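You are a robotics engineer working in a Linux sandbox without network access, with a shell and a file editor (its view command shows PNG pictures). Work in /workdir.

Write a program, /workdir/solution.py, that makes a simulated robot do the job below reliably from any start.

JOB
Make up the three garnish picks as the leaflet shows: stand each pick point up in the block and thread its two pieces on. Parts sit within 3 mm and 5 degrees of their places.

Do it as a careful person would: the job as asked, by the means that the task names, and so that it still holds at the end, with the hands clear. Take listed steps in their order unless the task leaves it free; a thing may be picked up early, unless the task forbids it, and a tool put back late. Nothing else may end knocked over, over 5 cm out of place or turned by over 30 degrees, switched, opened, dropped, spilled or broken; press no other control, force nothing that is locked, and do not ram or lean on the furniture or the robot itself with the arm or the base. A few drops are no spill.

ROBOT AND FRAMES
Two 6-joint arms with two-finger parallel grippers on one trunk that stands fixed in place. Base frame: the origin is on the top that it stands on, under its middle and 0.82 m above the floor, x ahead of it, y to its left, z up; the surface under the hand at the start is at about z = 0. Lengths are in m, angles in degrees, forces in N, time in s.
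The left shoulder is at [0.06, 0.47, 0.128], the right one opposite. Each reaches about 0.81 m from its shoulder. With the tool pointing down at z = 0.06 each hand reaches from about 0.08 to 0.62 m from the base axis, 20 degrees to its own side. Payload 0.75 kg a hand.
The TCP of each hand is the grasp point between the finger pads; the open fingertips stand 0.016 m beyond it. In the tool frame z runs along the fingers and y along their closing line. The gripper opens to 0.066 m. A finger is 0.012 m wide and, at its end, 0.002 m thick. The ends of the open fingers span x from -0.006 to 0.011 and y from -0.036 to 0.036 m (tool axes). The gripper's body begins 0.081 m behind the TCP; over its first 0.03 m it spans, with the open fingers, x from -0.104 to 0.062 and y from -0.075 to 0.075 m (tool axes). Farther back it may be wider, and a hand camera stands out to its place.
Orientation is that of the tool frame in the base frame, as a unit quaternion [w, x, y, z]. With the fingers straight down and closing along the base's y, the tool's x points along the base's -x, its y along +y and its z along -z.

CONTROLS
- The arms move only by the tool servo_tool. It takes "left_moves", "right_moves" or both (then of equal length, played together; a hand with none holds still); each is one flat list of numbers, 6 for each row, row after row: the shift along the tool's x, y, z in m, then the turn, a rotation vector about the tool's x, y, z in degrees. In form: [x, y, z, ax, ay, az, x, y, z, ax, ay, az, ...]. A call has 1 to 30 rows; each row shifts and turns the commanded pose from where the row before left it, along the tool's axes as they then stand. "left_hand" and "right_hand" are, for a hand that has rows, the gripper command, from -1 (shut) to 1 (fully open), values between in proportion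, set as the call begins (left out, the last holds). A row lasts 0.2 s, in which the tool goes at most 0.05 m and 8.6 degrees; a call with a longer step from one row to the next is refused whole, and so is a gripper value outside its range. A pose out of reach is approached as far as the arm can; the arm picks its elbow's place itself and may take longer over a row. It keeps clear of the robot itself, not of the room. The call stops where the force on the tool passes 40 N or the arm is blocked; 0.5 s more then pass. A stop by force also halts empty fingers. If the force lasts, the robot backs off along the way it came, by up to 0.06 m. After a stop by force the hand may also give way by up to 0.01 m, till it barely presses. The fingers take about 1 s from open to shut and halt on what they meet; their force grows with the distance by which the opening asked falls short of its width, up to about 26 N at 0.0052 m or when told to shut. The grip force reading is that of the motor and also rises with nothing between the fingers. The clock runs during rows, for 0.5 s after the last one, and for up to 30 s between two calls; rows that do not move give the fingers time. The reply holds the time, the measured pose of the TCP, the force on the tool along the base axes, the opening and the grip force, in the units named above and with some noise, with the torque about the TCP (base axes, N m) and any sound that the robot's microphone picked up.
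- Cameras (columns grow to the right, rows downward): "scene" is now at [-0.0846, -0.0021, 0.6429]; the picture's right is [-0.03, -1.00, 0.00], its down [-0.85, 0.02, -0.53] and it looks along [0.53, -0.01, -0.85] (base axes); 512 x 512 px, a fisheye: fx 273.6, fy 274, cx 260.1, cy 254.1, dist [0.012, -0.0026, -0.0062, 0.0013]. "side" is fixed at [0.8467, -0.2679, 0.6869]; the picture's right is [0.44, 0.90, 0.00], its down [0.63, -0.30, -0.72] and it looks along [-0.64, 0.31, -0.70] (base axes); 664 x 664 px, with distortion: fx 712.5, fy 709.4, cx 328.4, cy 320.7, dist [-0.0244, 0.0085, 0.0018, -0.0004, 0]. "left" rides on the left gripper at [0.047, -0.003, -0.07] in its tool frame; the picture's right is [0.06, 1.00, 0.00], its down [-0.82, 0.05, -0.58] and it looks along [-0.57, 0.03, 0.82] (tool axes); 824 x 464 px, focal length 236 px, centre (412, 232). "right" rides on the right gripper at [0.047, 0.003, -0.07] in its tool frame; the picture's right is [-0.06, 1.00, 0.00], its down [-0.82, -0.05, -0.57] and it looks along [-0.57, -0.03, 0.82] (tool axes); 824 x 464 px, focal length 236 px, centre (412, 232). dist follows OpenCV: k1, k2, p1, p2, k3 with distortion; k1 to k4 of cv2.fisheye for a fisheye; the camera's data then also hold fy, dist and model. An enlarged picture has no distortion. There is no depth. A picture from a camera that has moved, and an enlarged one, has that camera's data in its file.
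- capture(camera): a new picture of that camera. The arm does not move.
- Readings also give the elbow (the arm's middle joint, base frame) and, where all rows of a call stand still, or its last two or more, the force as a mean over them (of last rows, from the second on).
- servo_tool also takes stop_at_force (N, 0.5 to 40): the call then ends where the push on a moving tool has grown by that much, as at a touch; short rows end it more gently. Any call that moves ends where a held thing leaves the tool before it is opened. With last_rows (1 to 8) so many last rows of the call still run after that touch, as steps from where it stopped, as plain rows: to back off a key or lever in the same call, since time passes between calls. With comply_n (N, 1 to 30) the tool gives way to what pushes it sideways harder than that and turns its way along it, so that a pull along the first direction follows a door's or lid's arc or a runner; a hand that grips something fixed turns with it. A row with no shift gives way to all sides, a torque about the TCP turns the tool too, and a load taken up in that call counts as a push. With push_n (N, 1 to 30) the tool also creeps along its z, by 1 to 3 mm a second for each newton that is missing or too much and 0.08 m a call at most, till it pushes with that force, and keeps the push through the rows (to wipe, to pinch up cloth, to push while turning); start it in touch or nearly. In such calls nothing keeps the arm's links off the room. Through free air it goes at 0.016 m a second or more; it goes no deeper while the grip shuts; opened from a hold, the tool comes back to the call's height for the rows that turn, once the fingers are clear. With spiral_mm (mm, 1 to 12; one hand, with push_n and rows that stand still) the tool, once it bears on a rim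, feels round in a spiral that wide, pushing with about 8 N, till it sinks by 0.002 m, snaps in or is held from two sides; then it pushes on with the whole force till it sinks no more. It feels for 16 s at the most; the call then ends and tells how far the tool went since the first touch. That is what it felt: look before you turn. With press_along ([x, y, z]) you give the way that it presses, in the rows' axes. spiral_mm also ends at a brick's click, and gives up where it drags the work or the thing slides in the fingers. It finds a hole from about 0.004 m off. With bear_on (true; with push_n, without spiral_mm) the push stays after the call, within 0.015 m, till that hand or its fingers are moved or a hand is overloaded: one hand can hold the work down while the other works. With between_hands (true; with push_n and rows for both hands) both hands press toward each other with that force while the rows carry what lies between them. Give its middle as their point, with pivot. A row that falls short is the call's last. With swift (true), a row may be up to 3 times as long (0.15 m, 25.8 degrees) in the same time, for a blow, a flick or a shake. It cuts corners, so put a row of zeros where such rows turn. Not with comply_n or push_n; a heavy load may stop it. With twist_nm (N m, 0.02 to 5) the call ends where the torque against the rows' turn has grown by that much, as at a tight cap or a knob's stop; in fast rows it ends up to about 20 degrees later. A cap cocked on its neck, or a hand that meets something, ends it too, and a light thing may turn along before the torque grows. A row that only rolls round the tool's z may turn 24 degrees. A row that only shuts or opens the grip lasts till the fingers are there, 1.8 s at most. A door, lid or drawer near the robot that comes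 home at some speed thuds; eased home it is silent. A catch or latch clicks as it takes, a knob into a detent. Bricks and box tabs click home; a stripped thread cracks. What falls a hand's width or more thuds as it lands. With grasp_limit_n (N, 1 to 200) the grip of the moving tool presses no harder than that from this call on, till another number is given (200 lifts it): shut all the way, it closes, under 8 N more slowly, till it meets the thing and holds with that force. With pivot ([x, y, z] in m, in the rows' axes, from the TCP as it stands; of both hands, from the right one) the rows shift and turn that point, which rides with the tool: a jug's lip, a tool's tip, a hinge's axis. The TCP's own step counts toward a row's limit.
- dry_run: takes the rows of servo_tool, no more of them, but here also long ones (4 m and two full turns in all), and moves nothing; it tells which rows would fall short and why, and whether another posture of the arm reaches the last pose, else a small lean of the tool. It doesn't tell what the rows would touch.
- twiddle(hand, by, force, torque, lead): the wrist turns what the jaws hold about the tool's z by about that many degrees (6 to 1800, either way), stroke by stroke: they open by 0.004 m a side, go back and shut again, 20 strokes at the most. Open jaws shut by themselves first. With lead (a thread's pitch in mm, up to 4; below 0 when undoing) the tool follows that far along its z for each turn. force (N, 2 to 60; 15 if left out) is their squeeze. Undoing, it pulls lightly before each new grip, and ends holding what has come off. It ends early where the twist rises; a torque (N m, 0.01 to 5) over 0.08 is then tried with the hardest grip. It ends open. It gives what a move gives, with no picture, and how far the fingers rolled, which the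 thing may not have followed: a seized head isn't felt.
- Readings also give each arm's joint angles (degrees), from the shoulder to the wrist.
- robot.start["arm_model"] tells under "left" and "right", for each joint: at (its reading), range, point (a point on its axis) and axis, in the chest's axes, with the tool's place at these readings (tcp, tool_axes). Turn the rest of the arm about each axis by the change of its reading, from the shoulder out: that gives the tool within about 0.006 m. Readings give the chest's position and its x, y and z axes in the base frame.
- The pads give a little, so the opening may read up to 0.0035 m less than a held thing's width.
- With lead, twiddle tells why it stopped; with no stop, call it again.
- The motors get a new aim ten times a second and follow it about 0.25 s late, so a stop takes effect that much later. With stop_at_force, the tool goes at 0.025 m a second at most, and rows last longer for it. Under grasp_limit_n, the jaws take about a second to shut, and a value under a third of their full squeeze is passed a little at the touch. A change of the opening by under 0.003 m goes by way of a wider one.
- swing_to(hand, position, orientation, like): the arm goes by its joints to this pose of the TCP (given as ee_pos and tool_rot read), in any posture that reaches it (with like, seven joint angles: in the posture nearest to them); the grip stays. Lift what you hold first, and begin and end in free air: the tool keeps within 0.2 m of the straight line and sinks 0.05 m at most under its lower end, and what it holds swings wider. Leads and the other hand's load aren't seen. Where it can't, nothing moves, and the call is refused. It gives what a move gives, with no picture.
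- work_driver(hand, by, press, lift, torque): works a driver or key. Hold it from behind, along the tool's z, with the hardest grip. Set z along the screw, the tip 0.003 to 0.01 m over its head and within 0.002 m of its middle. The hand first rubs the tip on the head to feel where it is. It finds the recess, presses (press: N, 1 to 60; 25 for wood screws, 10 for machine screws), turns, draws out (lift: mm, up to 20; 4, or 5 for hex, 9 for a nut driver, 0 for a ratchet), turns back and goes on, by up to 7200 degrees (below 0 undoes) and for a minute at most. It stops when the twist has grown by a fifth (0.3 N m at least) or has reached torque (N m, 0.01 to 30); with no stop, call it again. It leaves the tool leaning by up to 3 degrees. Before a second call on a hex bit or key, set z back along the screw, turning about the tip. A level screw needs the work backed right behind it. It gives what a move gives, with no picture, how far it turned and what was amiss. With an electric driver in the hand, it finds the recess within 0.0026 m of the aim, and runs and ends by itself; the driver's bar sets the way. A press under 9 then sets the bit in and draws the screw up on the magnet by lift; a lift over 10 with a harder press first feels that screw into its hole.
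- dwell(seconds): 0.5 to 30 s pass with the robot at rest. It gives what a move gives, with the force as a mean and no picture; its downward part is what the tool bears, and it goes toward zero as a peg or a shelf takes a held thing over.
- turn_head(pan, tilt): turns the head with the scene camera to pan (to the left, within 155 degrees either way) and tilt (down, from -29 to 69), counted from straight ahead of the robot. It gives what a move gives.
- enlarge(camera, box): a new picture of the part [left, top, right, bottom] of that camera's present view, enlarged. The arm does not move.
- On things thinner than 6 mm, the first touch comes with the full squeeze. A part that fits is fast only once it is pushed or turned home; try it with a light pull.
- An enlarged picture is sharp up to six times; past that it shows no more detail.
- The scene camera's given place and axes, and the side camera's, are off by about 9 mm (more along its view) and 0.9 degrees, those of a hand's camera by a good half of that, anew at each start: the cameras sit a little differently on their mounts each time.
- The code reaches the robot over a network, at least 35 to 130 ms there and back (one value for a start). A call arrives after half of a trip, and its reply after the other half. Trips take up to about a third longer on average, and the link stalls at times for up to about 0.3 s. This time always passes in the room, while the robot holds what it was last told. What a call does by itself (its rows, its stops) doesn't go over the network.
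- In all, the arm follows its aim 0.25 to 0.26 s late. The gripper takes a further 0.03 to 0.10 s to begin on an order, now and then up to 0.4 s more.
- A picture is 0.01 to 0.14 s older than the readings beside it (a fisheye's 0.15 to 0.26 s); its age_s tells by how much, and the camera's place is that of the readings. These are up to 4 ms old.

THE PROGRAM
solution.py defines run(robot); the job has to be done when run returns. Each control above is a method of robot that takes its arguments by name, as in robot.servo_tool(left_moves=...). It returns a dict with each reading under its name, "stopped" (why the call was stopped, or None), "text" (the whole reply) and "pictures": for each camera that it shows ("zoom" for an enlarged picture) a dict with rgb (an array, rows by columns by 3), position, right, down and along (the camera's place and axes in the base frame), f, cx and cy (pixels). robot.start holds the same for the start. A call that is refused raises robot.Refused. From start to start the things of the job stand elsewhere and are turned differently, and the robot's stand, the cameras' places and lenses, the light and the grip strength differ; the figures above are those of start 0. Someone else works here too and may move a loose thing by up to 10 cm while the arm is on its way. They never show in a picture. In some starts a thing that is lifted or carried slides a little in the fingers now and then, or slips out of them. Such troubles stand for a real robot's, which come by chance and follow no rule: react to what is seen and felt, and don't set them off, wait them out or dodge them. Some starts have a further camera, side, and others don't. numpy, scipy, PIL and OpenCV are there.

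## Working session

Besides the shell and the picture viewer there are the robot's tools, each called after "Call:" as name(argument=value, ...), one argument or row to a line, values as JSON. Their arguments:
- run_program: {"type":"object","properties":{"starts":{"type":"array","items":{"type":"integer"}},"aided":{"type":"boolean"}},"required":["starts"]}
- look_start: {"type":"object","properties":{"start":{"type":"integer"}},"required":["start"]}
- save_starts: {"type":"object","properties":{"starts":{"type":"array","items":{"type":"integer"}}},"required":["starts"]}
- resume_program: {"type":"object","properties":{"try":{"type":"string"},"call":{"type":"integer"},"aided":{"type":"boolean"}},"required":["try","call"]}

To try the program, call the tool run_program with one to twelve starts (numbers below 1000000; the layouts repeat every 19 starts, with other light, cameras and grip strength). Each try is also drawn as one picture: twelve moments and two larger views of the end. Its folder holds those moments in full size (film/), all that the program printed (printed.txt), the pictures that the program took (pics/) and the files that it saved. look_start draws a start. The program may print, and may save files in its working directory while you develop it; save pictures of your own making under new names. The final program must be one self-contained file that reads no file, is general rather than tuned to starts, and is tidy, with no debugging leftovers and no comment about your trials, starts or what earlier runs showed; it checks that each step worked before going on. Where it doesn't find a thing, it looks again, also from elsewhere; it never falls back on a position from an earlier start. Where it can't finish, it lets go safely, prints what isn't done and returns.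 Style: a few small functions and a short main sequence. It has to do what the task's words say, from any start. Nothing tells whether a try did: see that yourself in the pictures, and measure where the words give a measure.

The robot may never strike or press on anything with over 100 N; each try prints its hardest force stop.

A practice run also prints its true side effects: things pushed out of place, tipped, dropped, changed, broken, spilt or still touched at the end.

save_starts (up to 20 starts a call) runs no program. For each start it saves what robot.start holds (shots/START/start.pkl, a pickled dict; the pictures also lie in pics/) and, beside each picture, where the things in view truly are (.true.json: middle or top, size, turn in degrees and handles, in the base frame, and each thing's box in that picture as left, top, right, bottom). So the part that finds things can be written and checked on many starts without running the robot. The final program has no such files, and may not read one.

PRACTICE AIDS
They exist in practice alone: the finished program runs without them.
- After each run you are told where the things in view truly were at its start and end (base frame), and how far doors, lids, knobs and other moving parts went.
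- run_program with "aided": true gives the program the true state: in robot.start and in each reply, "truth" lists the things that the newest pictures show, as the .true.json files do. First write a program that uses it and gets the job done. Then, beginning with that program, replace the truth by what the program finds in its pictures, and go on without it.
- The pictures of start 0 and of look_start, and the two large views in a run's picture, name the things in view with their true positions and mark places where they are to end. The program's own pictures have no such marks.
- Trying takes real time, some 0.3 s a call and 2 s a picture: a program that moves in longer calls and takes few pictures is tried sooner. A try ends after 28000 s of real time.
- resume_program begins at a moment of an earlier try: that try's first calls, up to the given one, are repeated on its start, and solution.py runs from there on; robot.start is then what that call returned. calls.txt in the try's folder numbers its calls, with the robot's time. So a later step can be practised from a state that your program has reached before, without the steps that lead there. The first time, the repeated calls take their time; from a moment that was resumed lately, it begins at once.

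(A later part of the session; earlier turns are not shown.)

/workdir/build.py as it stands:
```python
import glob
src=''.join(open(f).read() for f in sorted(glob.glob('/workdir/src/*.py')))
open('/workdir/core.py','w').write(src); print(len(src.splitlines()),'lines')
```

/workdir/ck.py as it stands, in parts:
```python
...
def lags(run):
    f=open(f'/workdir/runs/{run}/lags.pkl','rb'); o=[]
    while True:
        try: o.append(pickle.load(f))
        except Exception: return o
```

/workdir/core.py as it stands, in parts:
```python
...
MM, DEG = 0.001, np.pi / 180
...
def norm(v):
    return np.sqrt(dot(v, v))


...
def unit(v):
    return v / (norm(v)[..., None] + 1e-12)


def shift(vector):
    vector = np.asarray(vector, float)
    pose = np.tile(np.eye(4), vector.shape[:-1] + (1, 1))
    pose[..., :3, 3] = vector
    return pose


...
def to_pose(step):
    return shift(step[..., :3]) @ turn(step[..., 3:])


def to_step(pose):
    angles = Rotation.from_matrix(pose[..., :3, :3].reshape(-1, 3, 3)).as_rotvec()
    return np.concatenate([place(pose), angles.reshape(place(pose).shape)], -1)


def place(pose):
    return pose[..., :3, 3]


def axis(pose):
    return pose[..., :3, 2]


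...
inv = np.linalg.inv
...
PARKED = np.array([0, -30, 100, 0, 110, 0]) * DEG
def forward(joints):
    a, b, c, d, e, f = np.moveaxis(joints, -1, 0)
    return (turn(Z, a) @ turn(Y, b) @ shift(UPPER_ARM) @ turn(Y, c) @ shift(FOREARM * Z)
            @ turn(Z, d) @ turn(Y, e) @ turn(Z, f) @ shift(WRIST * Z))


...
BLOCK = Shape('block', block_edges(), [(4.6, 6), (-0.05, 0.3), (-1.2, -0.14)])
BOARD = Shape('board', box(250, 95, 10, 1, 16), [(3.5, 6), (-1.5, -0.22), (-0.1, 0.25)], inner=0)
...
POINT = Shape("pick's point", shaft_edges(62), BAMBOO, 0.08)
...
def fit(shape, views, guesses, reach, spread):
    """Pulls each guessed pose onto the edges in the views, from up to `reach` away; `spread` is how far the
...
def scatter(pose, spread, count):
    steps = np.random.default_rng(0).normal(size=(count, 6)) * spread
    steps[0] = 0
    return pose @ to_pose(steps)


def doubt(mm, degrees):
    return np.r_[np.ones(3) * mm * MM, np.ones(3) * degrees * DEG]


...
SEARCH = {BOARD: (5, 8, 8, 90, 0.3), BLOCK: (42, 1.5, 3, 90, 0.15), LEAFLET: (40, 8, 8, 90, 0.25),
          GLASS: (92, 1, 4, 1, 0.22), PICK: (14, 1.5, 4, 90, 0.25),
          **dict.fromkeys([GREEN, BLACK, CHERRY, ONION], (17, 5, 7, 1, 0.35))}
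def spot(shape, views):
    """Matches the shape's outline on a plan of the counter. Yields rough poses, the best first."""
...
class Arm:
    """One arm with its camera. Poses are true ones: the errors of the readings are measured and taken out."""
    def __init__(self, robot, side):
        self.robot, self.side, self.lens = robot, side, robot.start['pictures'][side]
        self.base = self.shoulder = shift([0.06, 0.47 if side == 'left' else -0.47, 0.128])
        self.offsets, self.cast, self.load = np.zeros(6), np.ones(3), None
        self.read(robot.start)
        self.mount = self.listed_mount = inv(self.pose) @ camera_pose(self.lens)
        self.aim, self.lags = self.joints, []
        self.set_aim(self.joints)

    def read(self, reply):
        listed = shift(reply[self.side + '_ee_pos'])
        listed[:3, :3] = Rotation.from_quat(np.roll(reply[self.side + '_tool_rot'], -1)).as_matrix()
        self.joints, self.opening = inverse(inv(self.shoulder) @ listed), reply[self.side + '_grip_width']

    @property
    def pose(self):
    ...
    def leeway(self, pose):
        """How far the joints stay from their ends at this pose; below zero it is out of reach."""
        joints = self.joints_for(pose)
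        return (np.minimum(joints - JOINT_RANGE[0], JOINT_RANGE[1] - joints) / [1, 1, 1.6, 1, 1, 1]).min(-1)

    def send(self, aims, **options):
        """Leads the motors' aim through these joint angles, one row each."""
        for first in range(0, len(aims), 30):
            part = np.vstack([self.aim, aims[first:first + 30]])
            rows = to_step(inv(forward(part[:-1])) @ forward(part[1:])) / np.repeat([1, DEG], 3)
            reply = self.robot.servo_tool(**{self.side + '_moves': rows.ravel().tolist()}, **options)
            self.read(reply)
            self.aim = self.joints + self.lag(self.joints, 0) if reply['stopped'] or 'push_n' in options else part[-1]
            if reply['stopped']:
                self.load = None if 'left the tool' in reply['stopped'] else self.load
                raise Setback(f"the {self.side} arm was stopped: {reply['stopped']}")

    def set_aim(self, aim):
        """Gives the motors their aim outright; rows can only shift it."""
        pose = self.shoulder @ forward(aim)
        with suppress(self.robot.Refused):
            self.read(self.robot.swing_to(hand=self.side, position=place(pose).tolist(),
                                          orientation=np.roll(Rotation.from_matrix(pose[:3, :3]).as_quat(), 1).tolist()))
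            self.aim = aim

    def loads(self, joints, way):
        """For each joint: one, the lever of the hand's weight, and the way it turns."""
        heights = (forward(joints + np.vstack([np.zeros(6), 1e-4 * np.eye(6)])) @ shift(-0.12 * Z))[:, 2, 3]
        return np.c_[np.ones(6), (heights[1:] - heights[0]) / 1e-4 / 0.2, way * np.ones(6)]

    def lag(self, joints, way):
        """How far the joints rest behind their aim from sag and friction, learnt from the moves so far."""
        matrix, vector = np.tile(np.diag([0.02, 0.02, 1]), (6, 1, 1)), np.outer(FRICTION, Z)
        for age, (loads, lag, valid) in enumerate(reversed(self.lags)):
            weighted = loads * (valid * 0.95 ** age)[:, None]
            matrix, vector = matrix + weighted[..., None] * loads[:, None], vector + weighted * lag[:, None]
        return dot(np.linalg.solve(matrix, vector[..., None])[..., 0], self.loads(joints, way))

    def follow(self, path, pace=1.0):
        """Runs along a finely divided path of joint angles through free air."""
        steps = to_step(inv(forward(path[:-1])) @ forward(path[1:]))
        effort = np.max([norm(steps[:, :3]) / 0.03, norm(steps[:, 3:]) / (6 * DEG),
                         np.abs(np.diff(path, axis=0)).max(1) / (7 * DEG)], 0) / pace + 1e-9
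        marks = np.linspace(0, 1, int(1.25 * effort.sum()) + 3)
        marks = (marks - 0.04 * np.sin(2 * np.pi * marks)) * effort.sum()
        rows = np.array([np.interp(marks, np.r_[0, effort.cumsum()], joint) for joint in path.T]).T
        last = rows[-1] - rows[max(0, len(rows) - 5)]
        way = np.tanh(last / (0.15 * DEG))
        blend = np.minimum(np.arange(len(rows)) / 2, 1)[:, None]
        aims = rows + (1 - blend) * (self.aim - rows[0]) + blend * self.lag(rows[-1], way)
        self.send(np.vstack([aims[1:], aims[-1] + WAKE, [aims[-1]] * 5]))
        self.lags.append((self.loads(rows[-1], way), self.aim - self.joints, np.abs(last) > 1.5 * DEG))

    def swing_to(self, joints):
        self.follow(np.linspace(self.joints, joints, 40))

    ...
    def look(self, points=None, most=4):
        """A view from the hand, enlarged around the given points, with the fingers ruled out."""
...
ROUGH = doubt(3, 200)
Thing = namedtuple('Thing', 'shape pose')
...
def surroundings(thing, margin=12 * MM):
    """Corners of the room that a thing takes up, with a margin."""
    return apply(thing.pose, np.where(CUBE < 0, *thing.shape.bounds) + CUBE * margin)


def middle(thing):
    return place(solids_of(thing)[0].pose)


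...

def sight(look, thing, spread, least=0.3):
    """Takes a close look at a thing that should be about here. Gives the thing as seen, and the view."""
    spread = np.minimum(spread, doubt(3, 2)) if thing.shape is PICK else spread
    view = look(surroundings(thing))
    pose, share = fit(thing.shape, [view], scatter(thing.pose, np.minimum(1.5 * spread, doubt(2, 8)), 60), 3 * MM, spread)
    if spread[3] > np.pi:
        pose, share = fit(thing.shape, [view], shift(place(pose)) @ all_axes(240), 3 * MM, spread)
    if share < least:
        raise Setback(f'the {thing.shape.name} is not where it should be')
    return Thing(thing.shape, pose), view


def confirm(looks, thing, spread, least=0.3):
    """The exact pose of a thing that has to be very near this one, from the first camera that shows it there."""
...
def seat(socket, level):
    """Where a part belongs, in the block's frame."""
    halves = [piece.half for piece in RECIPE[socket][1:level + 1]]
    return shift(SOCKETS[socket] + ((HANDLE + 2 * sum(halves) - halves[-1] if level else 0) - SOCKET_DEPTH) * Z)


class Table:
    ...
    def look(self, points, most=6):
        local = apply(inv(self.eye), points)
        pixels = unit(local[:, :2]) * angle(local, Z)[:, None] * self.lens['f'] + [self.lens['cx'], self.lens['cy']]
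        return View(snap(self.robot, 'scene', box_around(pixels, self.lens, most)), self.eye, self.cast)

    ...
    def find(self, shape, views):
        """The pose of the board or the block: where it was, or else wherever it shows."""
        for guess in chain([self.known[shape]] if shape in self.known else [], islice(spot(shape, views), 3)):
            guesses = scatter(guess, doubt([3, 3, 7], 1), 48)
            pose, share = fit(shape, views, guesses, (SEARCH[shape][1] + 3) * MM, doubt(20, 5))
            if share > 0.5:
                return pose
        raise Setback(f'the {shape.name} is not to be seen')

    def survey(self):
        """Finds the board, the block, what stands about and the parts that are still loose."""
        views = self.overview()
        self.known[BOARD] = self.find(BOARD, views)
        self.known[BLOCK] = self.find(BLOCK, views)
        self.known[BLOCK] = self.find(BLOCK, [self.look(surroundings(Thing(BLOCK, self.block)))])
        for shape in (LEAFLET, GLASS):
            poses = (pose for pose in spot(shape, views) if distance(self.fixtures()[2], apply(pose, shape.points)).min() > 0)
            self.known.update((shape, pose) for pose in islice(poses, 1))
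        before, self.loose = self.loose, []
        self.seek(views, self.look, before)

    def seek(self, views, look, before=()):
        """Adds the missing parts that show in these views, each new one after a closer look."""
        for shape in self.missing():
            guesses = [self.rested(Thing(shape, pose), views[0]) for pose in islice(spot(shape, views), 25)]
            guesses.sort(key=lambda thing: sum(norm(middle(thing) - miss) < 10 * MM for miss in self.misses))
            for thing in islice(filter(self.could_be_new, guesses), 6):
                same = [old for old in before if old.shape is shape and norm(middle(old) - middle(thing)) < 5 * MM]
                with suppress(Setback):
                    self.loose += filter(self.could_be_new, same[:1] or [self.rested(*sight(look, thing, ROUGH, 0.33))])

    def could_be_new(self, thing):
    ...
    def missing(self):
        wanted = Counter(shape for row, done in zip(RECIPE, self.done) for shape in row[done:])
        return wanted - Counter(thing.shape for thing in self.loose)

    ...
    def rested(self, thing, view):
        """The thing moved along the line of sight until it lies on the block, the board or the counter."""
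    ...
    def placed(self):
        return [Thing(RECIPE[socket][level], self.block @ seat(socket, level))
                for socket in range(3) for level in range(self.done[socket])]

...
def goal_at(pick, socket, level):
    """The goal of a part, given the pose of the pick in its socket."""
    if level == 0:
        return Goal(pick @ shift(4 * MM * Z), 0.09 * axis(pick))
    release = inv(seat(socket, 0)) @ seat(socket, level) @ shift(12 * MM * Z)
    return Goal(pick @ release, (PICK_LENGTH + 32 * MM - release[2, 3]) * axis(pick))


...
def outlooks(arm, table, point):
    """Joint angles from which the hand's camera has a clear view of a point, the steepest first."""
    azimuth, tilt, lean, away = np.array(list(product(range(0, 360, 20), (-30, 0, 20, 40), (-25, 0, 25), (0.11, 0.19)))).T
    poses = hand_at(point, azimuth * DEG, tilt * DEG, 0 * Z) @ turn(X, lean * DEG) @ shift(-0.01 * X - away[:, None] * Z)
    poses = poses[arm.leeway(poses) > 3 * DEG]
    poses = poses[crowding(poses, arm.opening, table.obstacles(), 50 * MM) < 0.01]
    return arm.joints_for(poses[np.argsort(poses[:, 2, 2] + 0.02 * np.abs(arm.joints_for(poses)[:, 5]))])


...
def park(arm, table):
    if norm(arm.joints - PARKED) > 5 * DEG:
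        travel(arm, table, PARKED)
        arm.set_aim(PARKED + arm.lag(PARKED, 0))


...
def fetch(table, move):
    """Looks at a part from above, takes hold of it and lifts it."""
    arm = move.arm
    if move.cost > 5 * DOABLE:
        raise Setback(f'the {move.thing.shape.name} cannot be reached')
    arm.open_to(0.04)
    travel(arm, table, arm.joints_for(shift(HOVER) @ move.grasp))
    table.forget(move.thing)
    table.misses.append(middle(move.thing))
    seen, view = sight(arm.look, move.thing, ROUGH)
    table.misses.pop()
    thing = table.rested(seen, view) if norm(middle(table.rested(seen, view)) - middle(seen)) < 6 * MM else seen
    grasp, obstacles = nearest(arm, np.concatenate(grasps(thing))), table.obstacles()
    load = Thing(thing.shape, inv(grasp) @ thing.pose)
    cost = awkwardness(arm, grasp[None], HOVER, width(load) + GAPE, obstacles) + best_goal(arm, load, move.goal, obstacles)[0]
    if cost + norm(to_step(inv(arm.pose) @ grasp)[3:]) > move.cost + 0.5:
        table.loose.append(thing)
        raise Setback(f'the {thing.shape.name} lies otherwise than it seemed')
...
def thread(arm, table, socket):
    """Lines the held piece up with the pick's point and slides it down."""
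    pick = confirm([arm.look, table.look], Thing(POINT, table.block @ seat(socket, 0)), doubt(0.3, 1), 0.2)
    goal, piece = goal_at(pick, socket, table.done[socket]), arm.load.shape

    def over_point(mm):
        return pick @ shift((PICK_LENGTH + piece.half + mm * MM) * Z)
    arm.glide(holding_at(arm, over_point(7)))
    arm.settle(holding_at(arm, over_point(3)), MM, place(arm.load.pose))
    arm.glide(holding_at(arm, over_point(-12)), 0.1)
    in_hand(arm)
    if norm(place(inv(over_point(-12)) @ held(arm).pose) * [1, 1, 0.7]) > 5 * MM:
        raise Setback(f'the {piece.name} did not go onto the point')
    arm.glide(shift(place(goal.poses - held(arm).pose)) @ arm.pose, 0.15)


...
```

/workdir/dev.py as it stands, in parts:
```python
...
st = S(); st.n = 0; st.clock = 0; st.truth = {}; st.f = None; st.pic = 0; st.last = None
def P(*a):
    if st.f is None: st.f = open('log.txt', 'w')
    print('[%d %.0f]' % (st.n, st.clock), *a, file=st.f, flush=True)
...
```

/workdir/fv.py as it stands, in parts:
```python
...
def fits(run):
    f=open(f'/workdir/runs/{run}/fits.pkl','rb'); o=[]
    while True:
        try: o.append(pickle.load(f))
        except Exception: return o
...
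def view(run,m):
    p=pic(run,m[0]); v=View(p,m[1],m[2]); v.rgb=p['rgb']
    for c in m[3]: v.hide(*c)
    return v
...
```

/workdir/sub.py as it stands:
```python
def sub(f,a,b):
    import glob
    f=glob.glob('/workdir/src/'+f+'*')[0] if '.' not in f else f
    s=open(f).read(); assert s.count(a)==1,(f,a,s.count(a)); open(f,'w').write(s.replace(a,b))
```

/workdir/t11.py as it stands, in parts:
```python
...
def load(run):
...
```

```bash
cd /workdir && cat refit.py; cat fv.py; cat t13.py; ls runs | tail -30; nproc; free -g
```

```text
"""refit.py RUN [filter]: refit all logged fits with current core and compare"""
from fv import *
run=sys.argv[1]; flt=sys.argv[2:] 
for i,(name,who,metas,g,ar,k,r) in enumerate(fits(run)):
    if name=='fingers' or (flt and not any(f in who+name for f in flt)): continue
    r2=fit(SH[name],[view(run,m) for m in metas],g,*ar,**k)
    dd=to_step(inv(r[0])@r2[0])/doubt(1,1)
    print(i,who.split('<')[-1][:8],name[:7],'%.2f>%.2f'%(r[1],r2[1]),'d%.1f/%.0f'%(norm(dd[:3]),angle(axis(r[0]),axis(r2[0]))/DEG),end=' | ')
print()
"""fv.py RUN [-r] [-sSIZE] fit#...  (RUN:fit also): draw fits; -r refit with current core"""
from dv import *
import core; from core import *
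SH={s.name:s for s in vars(core).values() if isinstance(s,Shape)}
def fits(run):
    f=open(f'/workdir/runs/{run}/fits.pkl','rb'); o=[]
    while True:
        try: o.append(pickle.load(f))
        except Exception: return o
def pic(run,i):
    p=pickle.load(open(f'/workdir/runs/{run}/my/{i}.pkl','rb')); p['rgb']=cv2.imread(f'/workdir/runs/{run}/my/{i}.png')[...,::-1].copy(); return p
def view(run,m):
    p=pic(run,m[0]); v=View(p,m[1],m[2]); v.rgb=p['rgb']
    for c in m[3]: v.hide(*c)
    return v
if __name__=='__main__':
    ims=[];lab=[];size=400;re=False;full=False
    for a in sys.argv[1:]:
        if a=='-r': re=True; continue
        if a=='-f': full=True; continue
        if a[:2]=='-s': size=int(a[2:]); continue
        if 'start' in a: run=a; F=fits(run); continue
        name,who,metas,g,ar,k,r=F[int(a)]; vs=[view(run,m) for m in metas]; sh=SH[name]
        if re: r2=fit(sh,vs,g,*ar,**k); print(a,r[1],r2[1],to_step(inv(r[0])@r2[0])/doubt(1,1)); r=r2
        for v in vs:
            if v.sample(v.project(sh.points,r[0])[None])[1].mean()<.25 and len(vs)>3: continue
            im=draw(v.rgb,v,sh,r[0],None if full else size)
            if full: im=cv2.resize(im,None,fx=size/im.shape[1],fy=size/im.shape[1],interpolation=cv2.INTER_AREA)
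            ims.append(im); lab.append('%s#%s %s %.2f'%(run[9:],a,who.split('<')[-1],r[1]))
    sheet(ims,'v/m.png',min(len(ims),1650//size),labels=lab)
from fv import *
for r in sorted(glob.glob('runs/022*')):
    run=r[5:]; F=fits(run); o=[]
    for i,f in enumerate(F):
        if f[0]=='block' and 'survey' in f[1] and len(f[2])==1: sv=f[2][0]
        if f[0]=="pick's point" and f[2][0][3] and f[4][1][0]<.5*MM:
            h=view(run,sv); a=view(run,f[2][0]); g=f[3]; tip=lambda T: place(inv(g[0])@T@shift(PICK_LENGTH*Z))[:2]*1e3
            if not h.sample(h.project(np.array([[0,0,.108]]),g[0])[None])[1].all(): o.append('out'); continue
            H=fit(POINT,[h],g,*f[4]); J=fit(POINT,[h,a],g,*f[4])
            o.append('%.1f>%.1f,%.1f(%d)'%(norm(tip(f[-1][0])),norm(tip(H[0])-tip(f[-1][0])),norm(tip(J[0])-tip(f[-1][0])),H[1]*100))
    print(r[14:],*o)
012_start2
013_start0
013_start3
014_start0
015_start0
016_start0
017_start0
018_start0
018_start3
019_start0
019_start1
019_start12
019_start21
019_start4
019_start6
020_start21
021_start0
021_start3
022_start21
022_start22
022_start23
022_start24
022_start26
022_start27
022_start28
022_start30
022_start33
022_start34
022_start36
022_start37
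2
               total        used        free      shared  buff/cache   available
Mem:               3           0           3           0           0           3
Swap:              0           0           0
```

```bash
cd /workdir && cat > t14.py <<'EOF'
from fv import *
import time
for r in sorted(glob.glob('runs/022*')+glob.glob('runs/019*')):
    run=r[5:]; F=fits(run); o=[]
    name,who,metas,g,ar,k,res=F[0]; vs=[view(run,m) for m in metas]
    guess=g[0]; out=[]
    for n,amp in ((48,0.05),(72,0.05),(96,0.06)):
        t=time.time()
        G=shift(np.outer(amp*np.sin(np.arange(n)),place(guess-vs[0].pose)))@scatter(guess,doubt(3,1),n)
        r2=fit(BOARD,vs,G,*ar); dd=to_step(inv(res[0])@r2[0])/doubt(1,1)
        out.append('%.2f d%.1f/%.1f'%(r2[1],norm(dd[:3]),norm(dd[3:])))
    print(run,name,'%.2f'%res[1],(to_step(inv(guess)@res[0])/doubt(1,1)).round(1),*out,'%.1fs'%(time.time()-t))
EOF
OPENBLAS_NUM_THREADS=1 python t14.py
```

```text
019_start0 board 0.91 [-2.7  1.5 -6.7 -0.6 -0.7  0.8] 0.91 d0.0/0.0 0.91 d0.0/0.0 0.91 d0.0/0.0 0.7s
019_start1 board 0.77 [  0.9  -2.8 -16.7  -0.3   0.2   0.8] 0.77 d0.0/0.0 0.77 d0.0/0.0 0.77 d0.0/0.0 0.7s
019_start12 board 0.90 [14.3 10.7 10.7 -1.2  0.3 -0.1] 0.78 d28.1/3.8 0.78 d28.1/3.8 0.78 d28.1/3.8 0.7s
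019_start21 board 0.94 [-0.4  9.4  4.8 -0.9  0.  -1.1] 0.94 d0.0/0.0 0.94 d0.0/0.0 0.94 d0.0/0.0 0.6s
019_start4 board 0.83 [ 0.8  2.6 -3.1  0.1  0.3 -1.6] 0.83 d0.0/0.0 0.83 d0.0/0.0 0.83 d0.0/0.0 0.7s
019_start6 board 0.85 [  2.5 -11.2 -25.9   0.5  -0.4   1.9] 0.85 d0.0/0.0 0.85 d0.0/0.0 0.85 d0.0/0.0 0.7s
022_start21 board 0.94 [-0.5  9.5  4.9 -0.9  0.  -1.1] 0.94 d0.0/0.0 0.94 d0.0/0.0 0.94 d0.0/0.0 0.6s
022_start22 board 0.77 [ -0.7  -3.9 -12.7   0.2   0.3   1.7] 0.77 d0.0/0.0 0.77 d0.0/0.0 0.77 d0.0/0.0 0.7s
022_start23 board 0.82 [ -3.   -2.3 -11.1   0.4  -0.7  -1.7] 0.82 d0.0/0.0 0.82 d0.0/0.0 0.82 d0.0/0.0 0.7s
022_start24 board 0.75 [ -4.3  -2.  -10.1   0.1  -0.6  -1.2] 0.75 d0.0/0.0 0.75 d0.0/0.0 0.75 d0.0/0.0 0.6s
022_start26 board 0.74 [ 3.8 11.9 -1.8 -4.5  0.  -1.1] 0.92 d27.4/4.1 0.92 d27.4/4.1 0.92 d27.4/4.1 0.7s
022_start27 board 0.83 [ -3.2  -4.2 -12.4   0.4  -0.4   1.8] 0.83 d0.0/0.0 0.83 d0.0/0.0 0.83 d0.0/0.0 0.7s
022_start28 board 0.93 [ -2.9  -2.7 -13.6   0.    0.1  -1.5] 0.93 d0.0/0.0 0.93 d0.0/0.0 0.93 d0.0/0.0 0.7s
022_start30 board 0.92 [-2.6  3.7 -3.4 -0.3  0.2 -1.4] 0.92 d0.0/0.0 0.92 d0.0/0.0 0.92 d0.0/0.0 0.6s
022_start33 board 0.88 [ 1.   2.3 -1.2 -0.  -0.3  1.7] 0.88 d0.0/0.0 0.88 d0.0/0.0 0.88 d0.0/0.0 0.7s
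022_start34 board 0.94 [-1.9  1.9 -7.8  0.9  0.2  0.4] 0.94 d0.0/0.0 0.94 d0.0/0.0 0.94 d0.0/0.0 0.8s
022_start36 board 0.94 [12.3 13.7 12.2 -0.  -0.6  1.5] 0.94 d0.0/0.0 0.94 d0.0/0.0 0.95 d0.0/0.0 0.7s
022_start37 board 0.78 [-0.6  3.1 -0.8 -0.6 -0.1 -1.6] 0.78 d0.0/0.0 0.78 d0.0/0.0 0.78 d0.0/0.0 0.7s
```

```bash
cd /workdir && cat > t14.py <<'EOF'
from fv import *
import time
rng=np.random.default_rng(1)
for run in ['019_start12','022_start26','022_start36','022_start21','019_start6','019_start1']:
    F=fits(run); o=[]
    name,who,metas,g,ar,k,res=F[0]; vs=[view(run,m) for m in metas]
    for n,amp,s in ((48,0.05,3),(96,0.05,8),(144,0.05,8)):
        t=time.time(); out=[]
        for rep in range(10):
            guess=g[0]@to_pose(rng.normal(size=6)*[3*MM,3*MM,0,0,0,1*DEG])
            G=shift(np.outer(amp*np.sin(np.arange(n)),place(guess-vs[0].pose)))@scatter(guess,doubt(s,1),n)
            r2=fit(BOARD,vs,G,*ar)
            out.append('%.2f'%(r2[1]))
        print(run,n,s,*out,'%.1fs'%((time.time()-t)/10))
EOF
OPENBLAS_NUM_THREADS=1 python t14.py
```

```text
019_start12 48 3 0.91 0.78 0.78 0.78 0.78 0.91 0.78 0.78 0.91 0.91 0.4s
019_start12 96 8 0.91 0.91 0.91 0.91 0.91 0.91 0.91 0.91 0.91 0.91 0.7s
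019_start12 144 8 0.91 0.91 0.91 0.91 0.91 0.91 0.91 0.91 0.91 0.90 1.0s
022_start26 48 3 0.92 0.92 0.92 0.92 0.92 0.92 0.92 0.92 0.92 0.92 0.4s
022_start26 96 8 0.92 0.92 0.92 0.92 0.92 0.92 0.92 0.92 0.92 0.92 0.7s
022_start26 144 8 0.92 0.92 0.92 0.92 0.92 0.92 0.92 0.92 0.92 0.92 1.0s
022_start36 48 3 0.94 0.94 0.94 0.94 0.94 0.94 0.94 0.94 0.95 0.94 0.4s
022_start36 96 8 0.94 0.94 0.94 0.95 0.95 0.94 0.94 0.94 0.95 0.94 0.7s
022_start36 144 8 0.95 0.94 0.94 0.95 0.94 0.94 0.95 0.94 0.94 0.95 1.1s
022_start21 48 3 0.93 0.94 0.93 0.94 0.93 0.94 0.93 0.94 0.93 0.93 0.4s
022_start21 96 8 0.93 0.94 0.94 0.94 0.93 0.93 0.93 0.94 0.93 0.94 0.7s
022_start21 144 8 0.94 0.94 0.94 0.93 0.94 0.93 0.94 0.93 0.93 0.93 1.0s
019_start6 48 3 0.85 0.85 0.85 0.85 0.85 0.85 0.85 0.85 0.85 0.85 0.4s
019_start6 96 8 0.85 0.85 0.85 0.85 0.85 0.85 0.85 0.85 0.85 0.85 0.8s
019_start6 144 8 0.85 0.85 0.85 0.85 0.85 0.85 0.85 0.85 0.85 0.85 1.1s
019_start1 48 3 0.77 0.77 0.77 0.77 0.77 0.77 0.77 0.77 0.77 0.77 0.4s
019_start1 96 8 0.77 0.77 0.77 0.77 0.77 0.77 0.77 0.77 0.77 0.77 0.7s
019_start1 144 8 0.77 0.77 0.77 0.77 0.77 0.77 0.77 0.77 0.77 0.77 0.9s
```

```bash
cd /workdir && python - <<'EOF'
import pickle
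s=pickle.load(open('shots/0/start.pkl','rb')); print([k for k in s]); print(s['left_joint angles'] if 'left_joint angles' in s else None)
EOF
cat lag2.py; grep -n "STOOD\|STOPPED" runs/022_start21/log.txt | head; grep -n "spiral" runs/022_start21/calls.txt | cut -c1-200
```

```text
['stopped', 'text', 'clock', 'left_ee_pos', 'left_tool_rot', 'left_wrist_force', 'left_ft_torque', 'left_grip_width', 'left_finger_force', 'left_joint angles', 'left_elbow', 'right_ee_pos', 'right_tool_rot', 'right_wrist_force', 'right_ft_torque', 'right_grip_width', 'right_finger_force', 'right_joint angles', 'right_elbow', 'chest position', 'chest axes', 'head pan, tilt', 'pictures', 'arm_model']
[50.8, 12.0, 0.0, 67.5, 0.2, 101.7, 50.4]
from fv import *
D=pickle.load(open('v/lagD.pkl','rb'))
def ev(dec=.95,sim=None,valid=1,prior=(.02,.02,1),fr=FRICTION,elb=0,extra=False,show=False):
    E=[]
    for k,L in D.items():
        if len(L)<3: continue
        Q=np.array([l[2][1] for l in L]); A=np.array([l[5][0] for l in L]); Yv=np.array([l[5][1] for l in L]); V=np.array([l[5][2] for l in L]).astype(float)
        if valid<1: V=np.maximum(V,valid*(np.abs(A[...,2])>.95))
        if valid==2: V=np.abs(A[...,2])**4
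        if extra: A=np.concatenate([A,A[...,2:3]*np.abs(A[...,1:2])],-1)
        V=V*(Q[:,2:3]>elb*DEG)
        for i in range(11,len(L)):
            if np.abs(L[i][2][1]-L[i][2][0]).max()>25*DEG: continue
            w=V[:i]*(dec**np.arange(i)[::-1])[:,None]
            if sim: w=w/(1+(norm((Q[:i]-Q[i])[:,:5])/(sim*DEG))**2)[:,None]
            pr=np.array(list(prior)+[3]*extra)
            M=np.einsum('nj,nja,njb->jab',w,A[:i],A[:i])+np.diag(pr); v=np.einsum('nj,nja,nj->ja',w,A[:i],Yv[:i]); v[:,2]+=fr*pr[2]
            e=dot(np.linalg.solve(M,v[...,None])[...,0],A[i])-Yv[i]
            E.append(norm(place(forward(Q[i]+e)-forward(Q[i])))*1e3)
    return np.percentile(E,[50,90,99]).round(2)
if __name__=='__main__':
    for k in [{},dict(elb=35),dict(valid=2),dict(valid=2,sim=30),dict(valid=2,sim=15),dict(valid=2,sim=30,dec=.85),dict(valid=2,sim=30,dec=.85,prior=(.005,.02,.3)),dict(valid=2,sim=15,dec=.9,prior=(.002,.005,.3)),dict(valid=2,sim=30,dec=.9,extra=True),dict(valid=2,dec=.7)]: print(k,ev(**k))
40:[114 253] STOOD [0.59 1.04 1.46]
64:[148 334] STOPPED servo_tool stopped in row 2 (left hand): it sank and bears again, or is held from two sides; the commanded pose is now the measured one
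66:[148 334] STOOD [-0.14  1.73  0.7 ]
92:[182 404] STOPPED servo_tool stopped in row 2 (left hand): it sank and bears again, or is held from two sides; the commanded pose is now the measured one
94:[182 404] STOOD [0.4  1.05 0.29]
```

```bash
cd /workdir && cat > ed5.py <<'EOF'
from sub import sub
# 1 board
sub('h_','''            guesses = scatter(guess, doubt([3, 3, 7], 1), 48)
            pose, share = fit(shape, views, guesses, (SEARCH[shape][1] + 3) * MM, doubt(20, 5))
''','''            _, inside, outside = SEARCH[shape][:3]
            depths = np.outer(4 * outside * MM * np.sin(np.arange(96)), unit(place(guess - views[0].pose)))
            guesses = shift(depths) @ scatter(guess, doubt(outside, 1), len(depths))
            pose, share = fit(shape, views, guesses, (inside + 3) * MM, doubt(20, 5))
''')
# 2 phantoms
sub('h_','''        """Adds the missing parts that show in these views, each new one after a closer look."""
        for shape in self.missing():
            guesses = [self.rested(Thing(shape, pose), views[0]) for pose in islice(spot(shape, views), 25)]
            guesses.sort(key=lambda thing: sum(norm(middle(thing) - miss) < 10 * MM for miss in self.misses))
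            for thing in islice(filter(self.could_be_new, guesses), 6):
                same = [old for old in before if old.shape is shape and norm(middle(old) - middle(thing)) < 5 * MM]
                with suppress(Setback):
                    self.loose += filter(self.could_be_new, same[:1] or [self.rested(*sight(look, thing, ROUGH, 0.33))])
''','''        """Adds the missing parts that show in these views, the clear ones before the doubtful ones."""
        for least in (0.48, 0.33):
            for shape in self.missing():
                guesses = [self.rested(Thing(shape, pose), views[0]) for pose in islice(spot(shape, views), 25)]
                for guess in islice(filter(self.could_be_new, guesses), 6):
                    with suppress(Setback):
                        self.loose += filter(self.could_be_new, [self.identify(guess, look, before, least)])

    def identify(self, guess, look, before, least):
        """The part known to lie here, or what a closer look shows. Places where a hand found nothing count less."""
        for old in before:
            if old.shape is guess.shape and norm(middle(old) - middle(guess)) < 5 * MM:
                return old
        misses = sum(norm(middle(guess) - miss) < 10 * MM for miss in self.misses)
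        return self.rested(*sight(look, guess, ROUGH, least + 0.1 * misses))
''')
sub('j_','seen, view = sight(arm.look, move.thing, ROUGH)','seen, view = sight(arm.look, move.thing, ROUGH, 0.4)')
# 3 resync
sub('g_','''            self.aim = self.joints + self.lag(self.joints, 0) if reply['stopped'] or 'push_n' in options else part[-1]
            if reply['stopped']:
''','''            self.aim = part[-1]
            if reply['stopped'] or 'push_n' in options:
                self.rest_at(self.joints)
            if reply['stopped']:
''')
sub('g_','''    def set_aim(self, aim):
        """Gives the motors their aim outright; rows can only shift it."""
        pose = self.shoulder @ forward(aim)
        with suppress(self.robot.Refused):
            self.read(self.robot.swing_to(hand=self.side, position=place(pose).tolist(),
                                          orientation=np.roll(Rotation.from_matrix(pose[:3, :3]).as_quat(), 1).tolist()))
            self.aim = aim
''','''    def rest_at(self, joints):
        """Gives the motors their aim outright; rows can only shift it."""
        self.aim = joints + self.lag(joints, 0)
        pose = self.shoulder @ forward(self.aim)
        orientation = np.roll(Rotation.from_matrix(pose[:3, :3]).as_quat(), 1).tolist()
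        with suppress(self.robot.Refused):
            self.read(self.robot.swing_to(hand=self.side, position=place(pose).tolist(), orientation=orientation,
                                          like=self.posture))
''')
sub('g_','''        self.aim, self.lags = self.joints, []
        self.set_aim(self.joints)
''','''        self.rest_at(self.joints)
''')
sub('g_','self.offsets, self.cast, self.load = np.zeros(6), np.ones(3), None','self.offsets, self.cast, self.load, self.lags = np.zeros(6), np.ones(3), None, []')
sub('g_','''reply[self.side + '_grip_width']
''','''reply[self.side + '_grip_width']
        self.posture = [float(value) for value in reply[self.side + '_joint angles']]
''')
sub('j_','arm.set_aim(PARKED + arm.lag(PARKED, 0))','arm.rest_at(PARKED)')
sub('i_','0.09 * axis(pick)','0.105 * axis(pick)')
# 4 lag
sub('g_','''        for age, (loads, lag, valid) in enumerate(reversed(self.lags)):
            weighted = loads * (valid * 0.95 ** age)[:, None]
''','''        for age, (then, loads, lag) in enumerate(reversed(self.lags)):
            weighted = loads * loads[:, 2:] ** 4 * 0.95 ** age / (1 + (norm((then - joints)[:5]) / (30 * DEG)) ** 2)
''')
sub('g_','self.lags.append((self.loads(rows[-1], way), self.aim - self.joints, np.abs(last) > 1.5 * DEG))','self.lags.append((rows[-1], self.loads(rows[-1], way), self.aim - self.joints))')
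sub('i_','arm.leeway(poses) > 3 * DEG','arm.leeway(poses) > 8 * DEG')
# 5 point
sub('h_','''        self.known[BLOCK] = self.find(BLOCK, [self.look(surroundings(Thing(BLOCK, self.block)))])
''','''        self.block_view = self.look(np.vstack([surroundings(thing) for thing in [Thing(BLOCK, self.block)] + self.placed()]))
        self.known[BLOCK] = self.find(BLOCK, [self.block_view])
''')
sub('h_','''def sight(look, thing, spread, least=0.3):''','''def sight(look, thing, spread, least=0.3, more_views=()):''')
sub('h_','''    view = look(surroundings(thing))
    pose, share = fit(thing.shape, [view], scatter(thing.pose, np.minimum(1.5 * spread, doubt(2, 8)), 60), 3 * MM, spread)
''','''    view, guesses = look(surroundings(thing)), scatter(thing.pose, np.minimum(1.5 * spread, doubt(2, 8)), 60)
    pose, share = fit(thing.shape, [view, *more_views], guesses, 3 * MM, spread)
''')
sub('j_','''    pick = confirm([arm.look, table.look], Thing(POINT, table.block @ seat(socket, 0)), doubt(0.3, 1), 0.2)
''','''    point = Thing(POINT, table.block @ seat(socket, 0))
    confirm([arm.look, table.look], point, doubt(0.3, 1), 0.2)
    pick = sight(arm.look, point, doubt(0.3, 1), 0.2, [table.block_view])[0].pose
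''')
EOF
python ed5.py && python build.py && cat offl.py | head -40; cat ck.py
```

```text
1101 lines
from fv import *
N={'green olive':GREEN,'black olive':BLACK,'pitted cherry':CHERRY,'pearl onion':ONION}
class R: pass
Arm.set_aim=lambda s,a: None
def setup(s):
    r=R(); r.start=pickle.load(open(f'shots/{s}/start.pkl','rb')); arms=[Arm(r,h) for h in('left','right')]
    T={}
    for f in glob.glob(f'shots/{s}/pics/*.true.json'):
        j=json.load(open(f)); j=j if isinstance(j,list) else j.get('things',j)
        for x in j: T[x['name'],tuple(x['centre'])]=x
    t=Table.__new__(Table); t.known={}; t.loose=[]; t.done=[0,0,0]
    for x in T.values():
        n=x['name']; p=shift(x['centre'])@turn(Z,x.get('yaw',0)*DEG)
        if n=='pick block': t.known[BLOCK]=turn(Y,0)@shift(x['centre'])@turn(Y,-x['tilt']*DEG*np.sign(.29-x['centre'][0]))@turn(Z,x['yaw']*DEG)@shift(.0186*Z)
        elif 'board' in n: t.known[BOARD]=p@shift(-.005*Z)
        elif 'leaflet' in n: t.known[LEAFLET]=p@shift([0,-.105,-.093])
        elif n=='bamboo pick': t.loose.append(Thing(PICK,p@turn(Z,np.pi/2)@LYING))
        elif n in N: t.loose.append(Thing(N[n],p@turn(X,x['tilt']*DEG)))
    t.known[GLASS]=shift([.245,t.known[BOARD][1,3]-.51,.092])
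    return arms,t
if __name__=='__main__':
  for s in map(int,sys.argv[1:]):
    arms,t=setup(s); o=[]; t0=time.time()
    while min(t.done)<3:
        try: k,m=next_move(arms,t)
        except ValueError: o.append('missing'); break
        if m.cost>.7 and m.grasp is not None:
            ob=t.obstacles(m.thing); L=Thing(m.thing.shape,inv(m.grasp)@m.thing.pose); c,g=best_goal(m.arm,L,m.goal,ob)
            print('   ',m.thing.shape.name,place(m.thing.pose),'grasp',m.arm.joints_for(m.grasp)/DEG,[(i,round(float(crowding(m.grasp,width(L)+.012,[b])),2)) for i,b in enumerate(ob) if crowding(m.grasp,width(L)+.012,[b])>.05],'goal %.2f'%c,m.arm.joints_for(g)/DEG,[(i,round(float(crowding(g,width(L)+.01,[b])),2)) for i,b in enumerate(ob) if crowding(g,width(L)+.01,[b])>.05])
        o.append('%d%s%.2f/%s'%(k,m.arm.side[0],m.cost,'-' if m.grasp is None else '%d'%round(np.arcsin(-m.grasp[2,0])/DEG))); t.forget(m.thing); t.done[k]+=1
    print(s,*o,'%.0fs'%(time.time()-t0),flush=True)
from fv import *
import dev
def ck(run,n):
    dev.st.robot=None; return pickle.load(open(f'/workdir/runs/{run}/ck_{n}.pkl','rb'))[2]
def lags(run):
    f=open(f'/workdir/runs/{run}/lags.pkl','rb'); o=[]
    while True:
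        try: o.append(pickle.load(f))
        except Exception: return o
```

```bash
cd /workdir && sed -i 's/Arm.set_aim=/Arm.rest_at=/' offl.py && cat >> hdr.py <<'EOF'
_rest=Arm.rest_at
def rest_at(a,j):
    before=a.pose; n=st.n; _rest(a,j)
    if norm(j-PARKED)>.01 or st.n==n: P('rest_at',st.n-n,(place(a.pose)-place(before))*1e3)
Arm.rest_at=rest_at
EOF
(cat hdr.py; echo "def run(robot): full(dev.Robot(robot))") > solution.py; cat lg.py
```

```text
"""lg.py RUNPREFIX: short digest of logs"""
import sys,glob,re
for f in sorted(glob.glob(f'/workdir/runs/{sys.argv[1]}*/log.txt')):
    L=open(f).read().splitlines(); print('==',f.split('/')[-2],L[-1][:80])
    o=[]
    for l in L:
        m=re.match(r'\[(\d+) \d+\] +(\w+)(.*)',l)
        if not m: continue
        n,k,r=m.groups()
        if k=='NEXT': w=r.split(); o.append('%s:%s%s-%s/%s'%(n,w[0],w[1][0],w[2][:2],re.search(r' (\d+\.\d\d|inf) ',r).group(1)))
        elif k=='RELAY': o.append('RELAY'+r)
        elif k=='SETBACK' and not re.search(r'row 2 .(left|right) hand.: it ',r): o.append('!%s%s!'%(n,r[4:60]))
        elif k in('CRASH','SOUND'): o.append(k+n+r[:60])
    print(*o)
```

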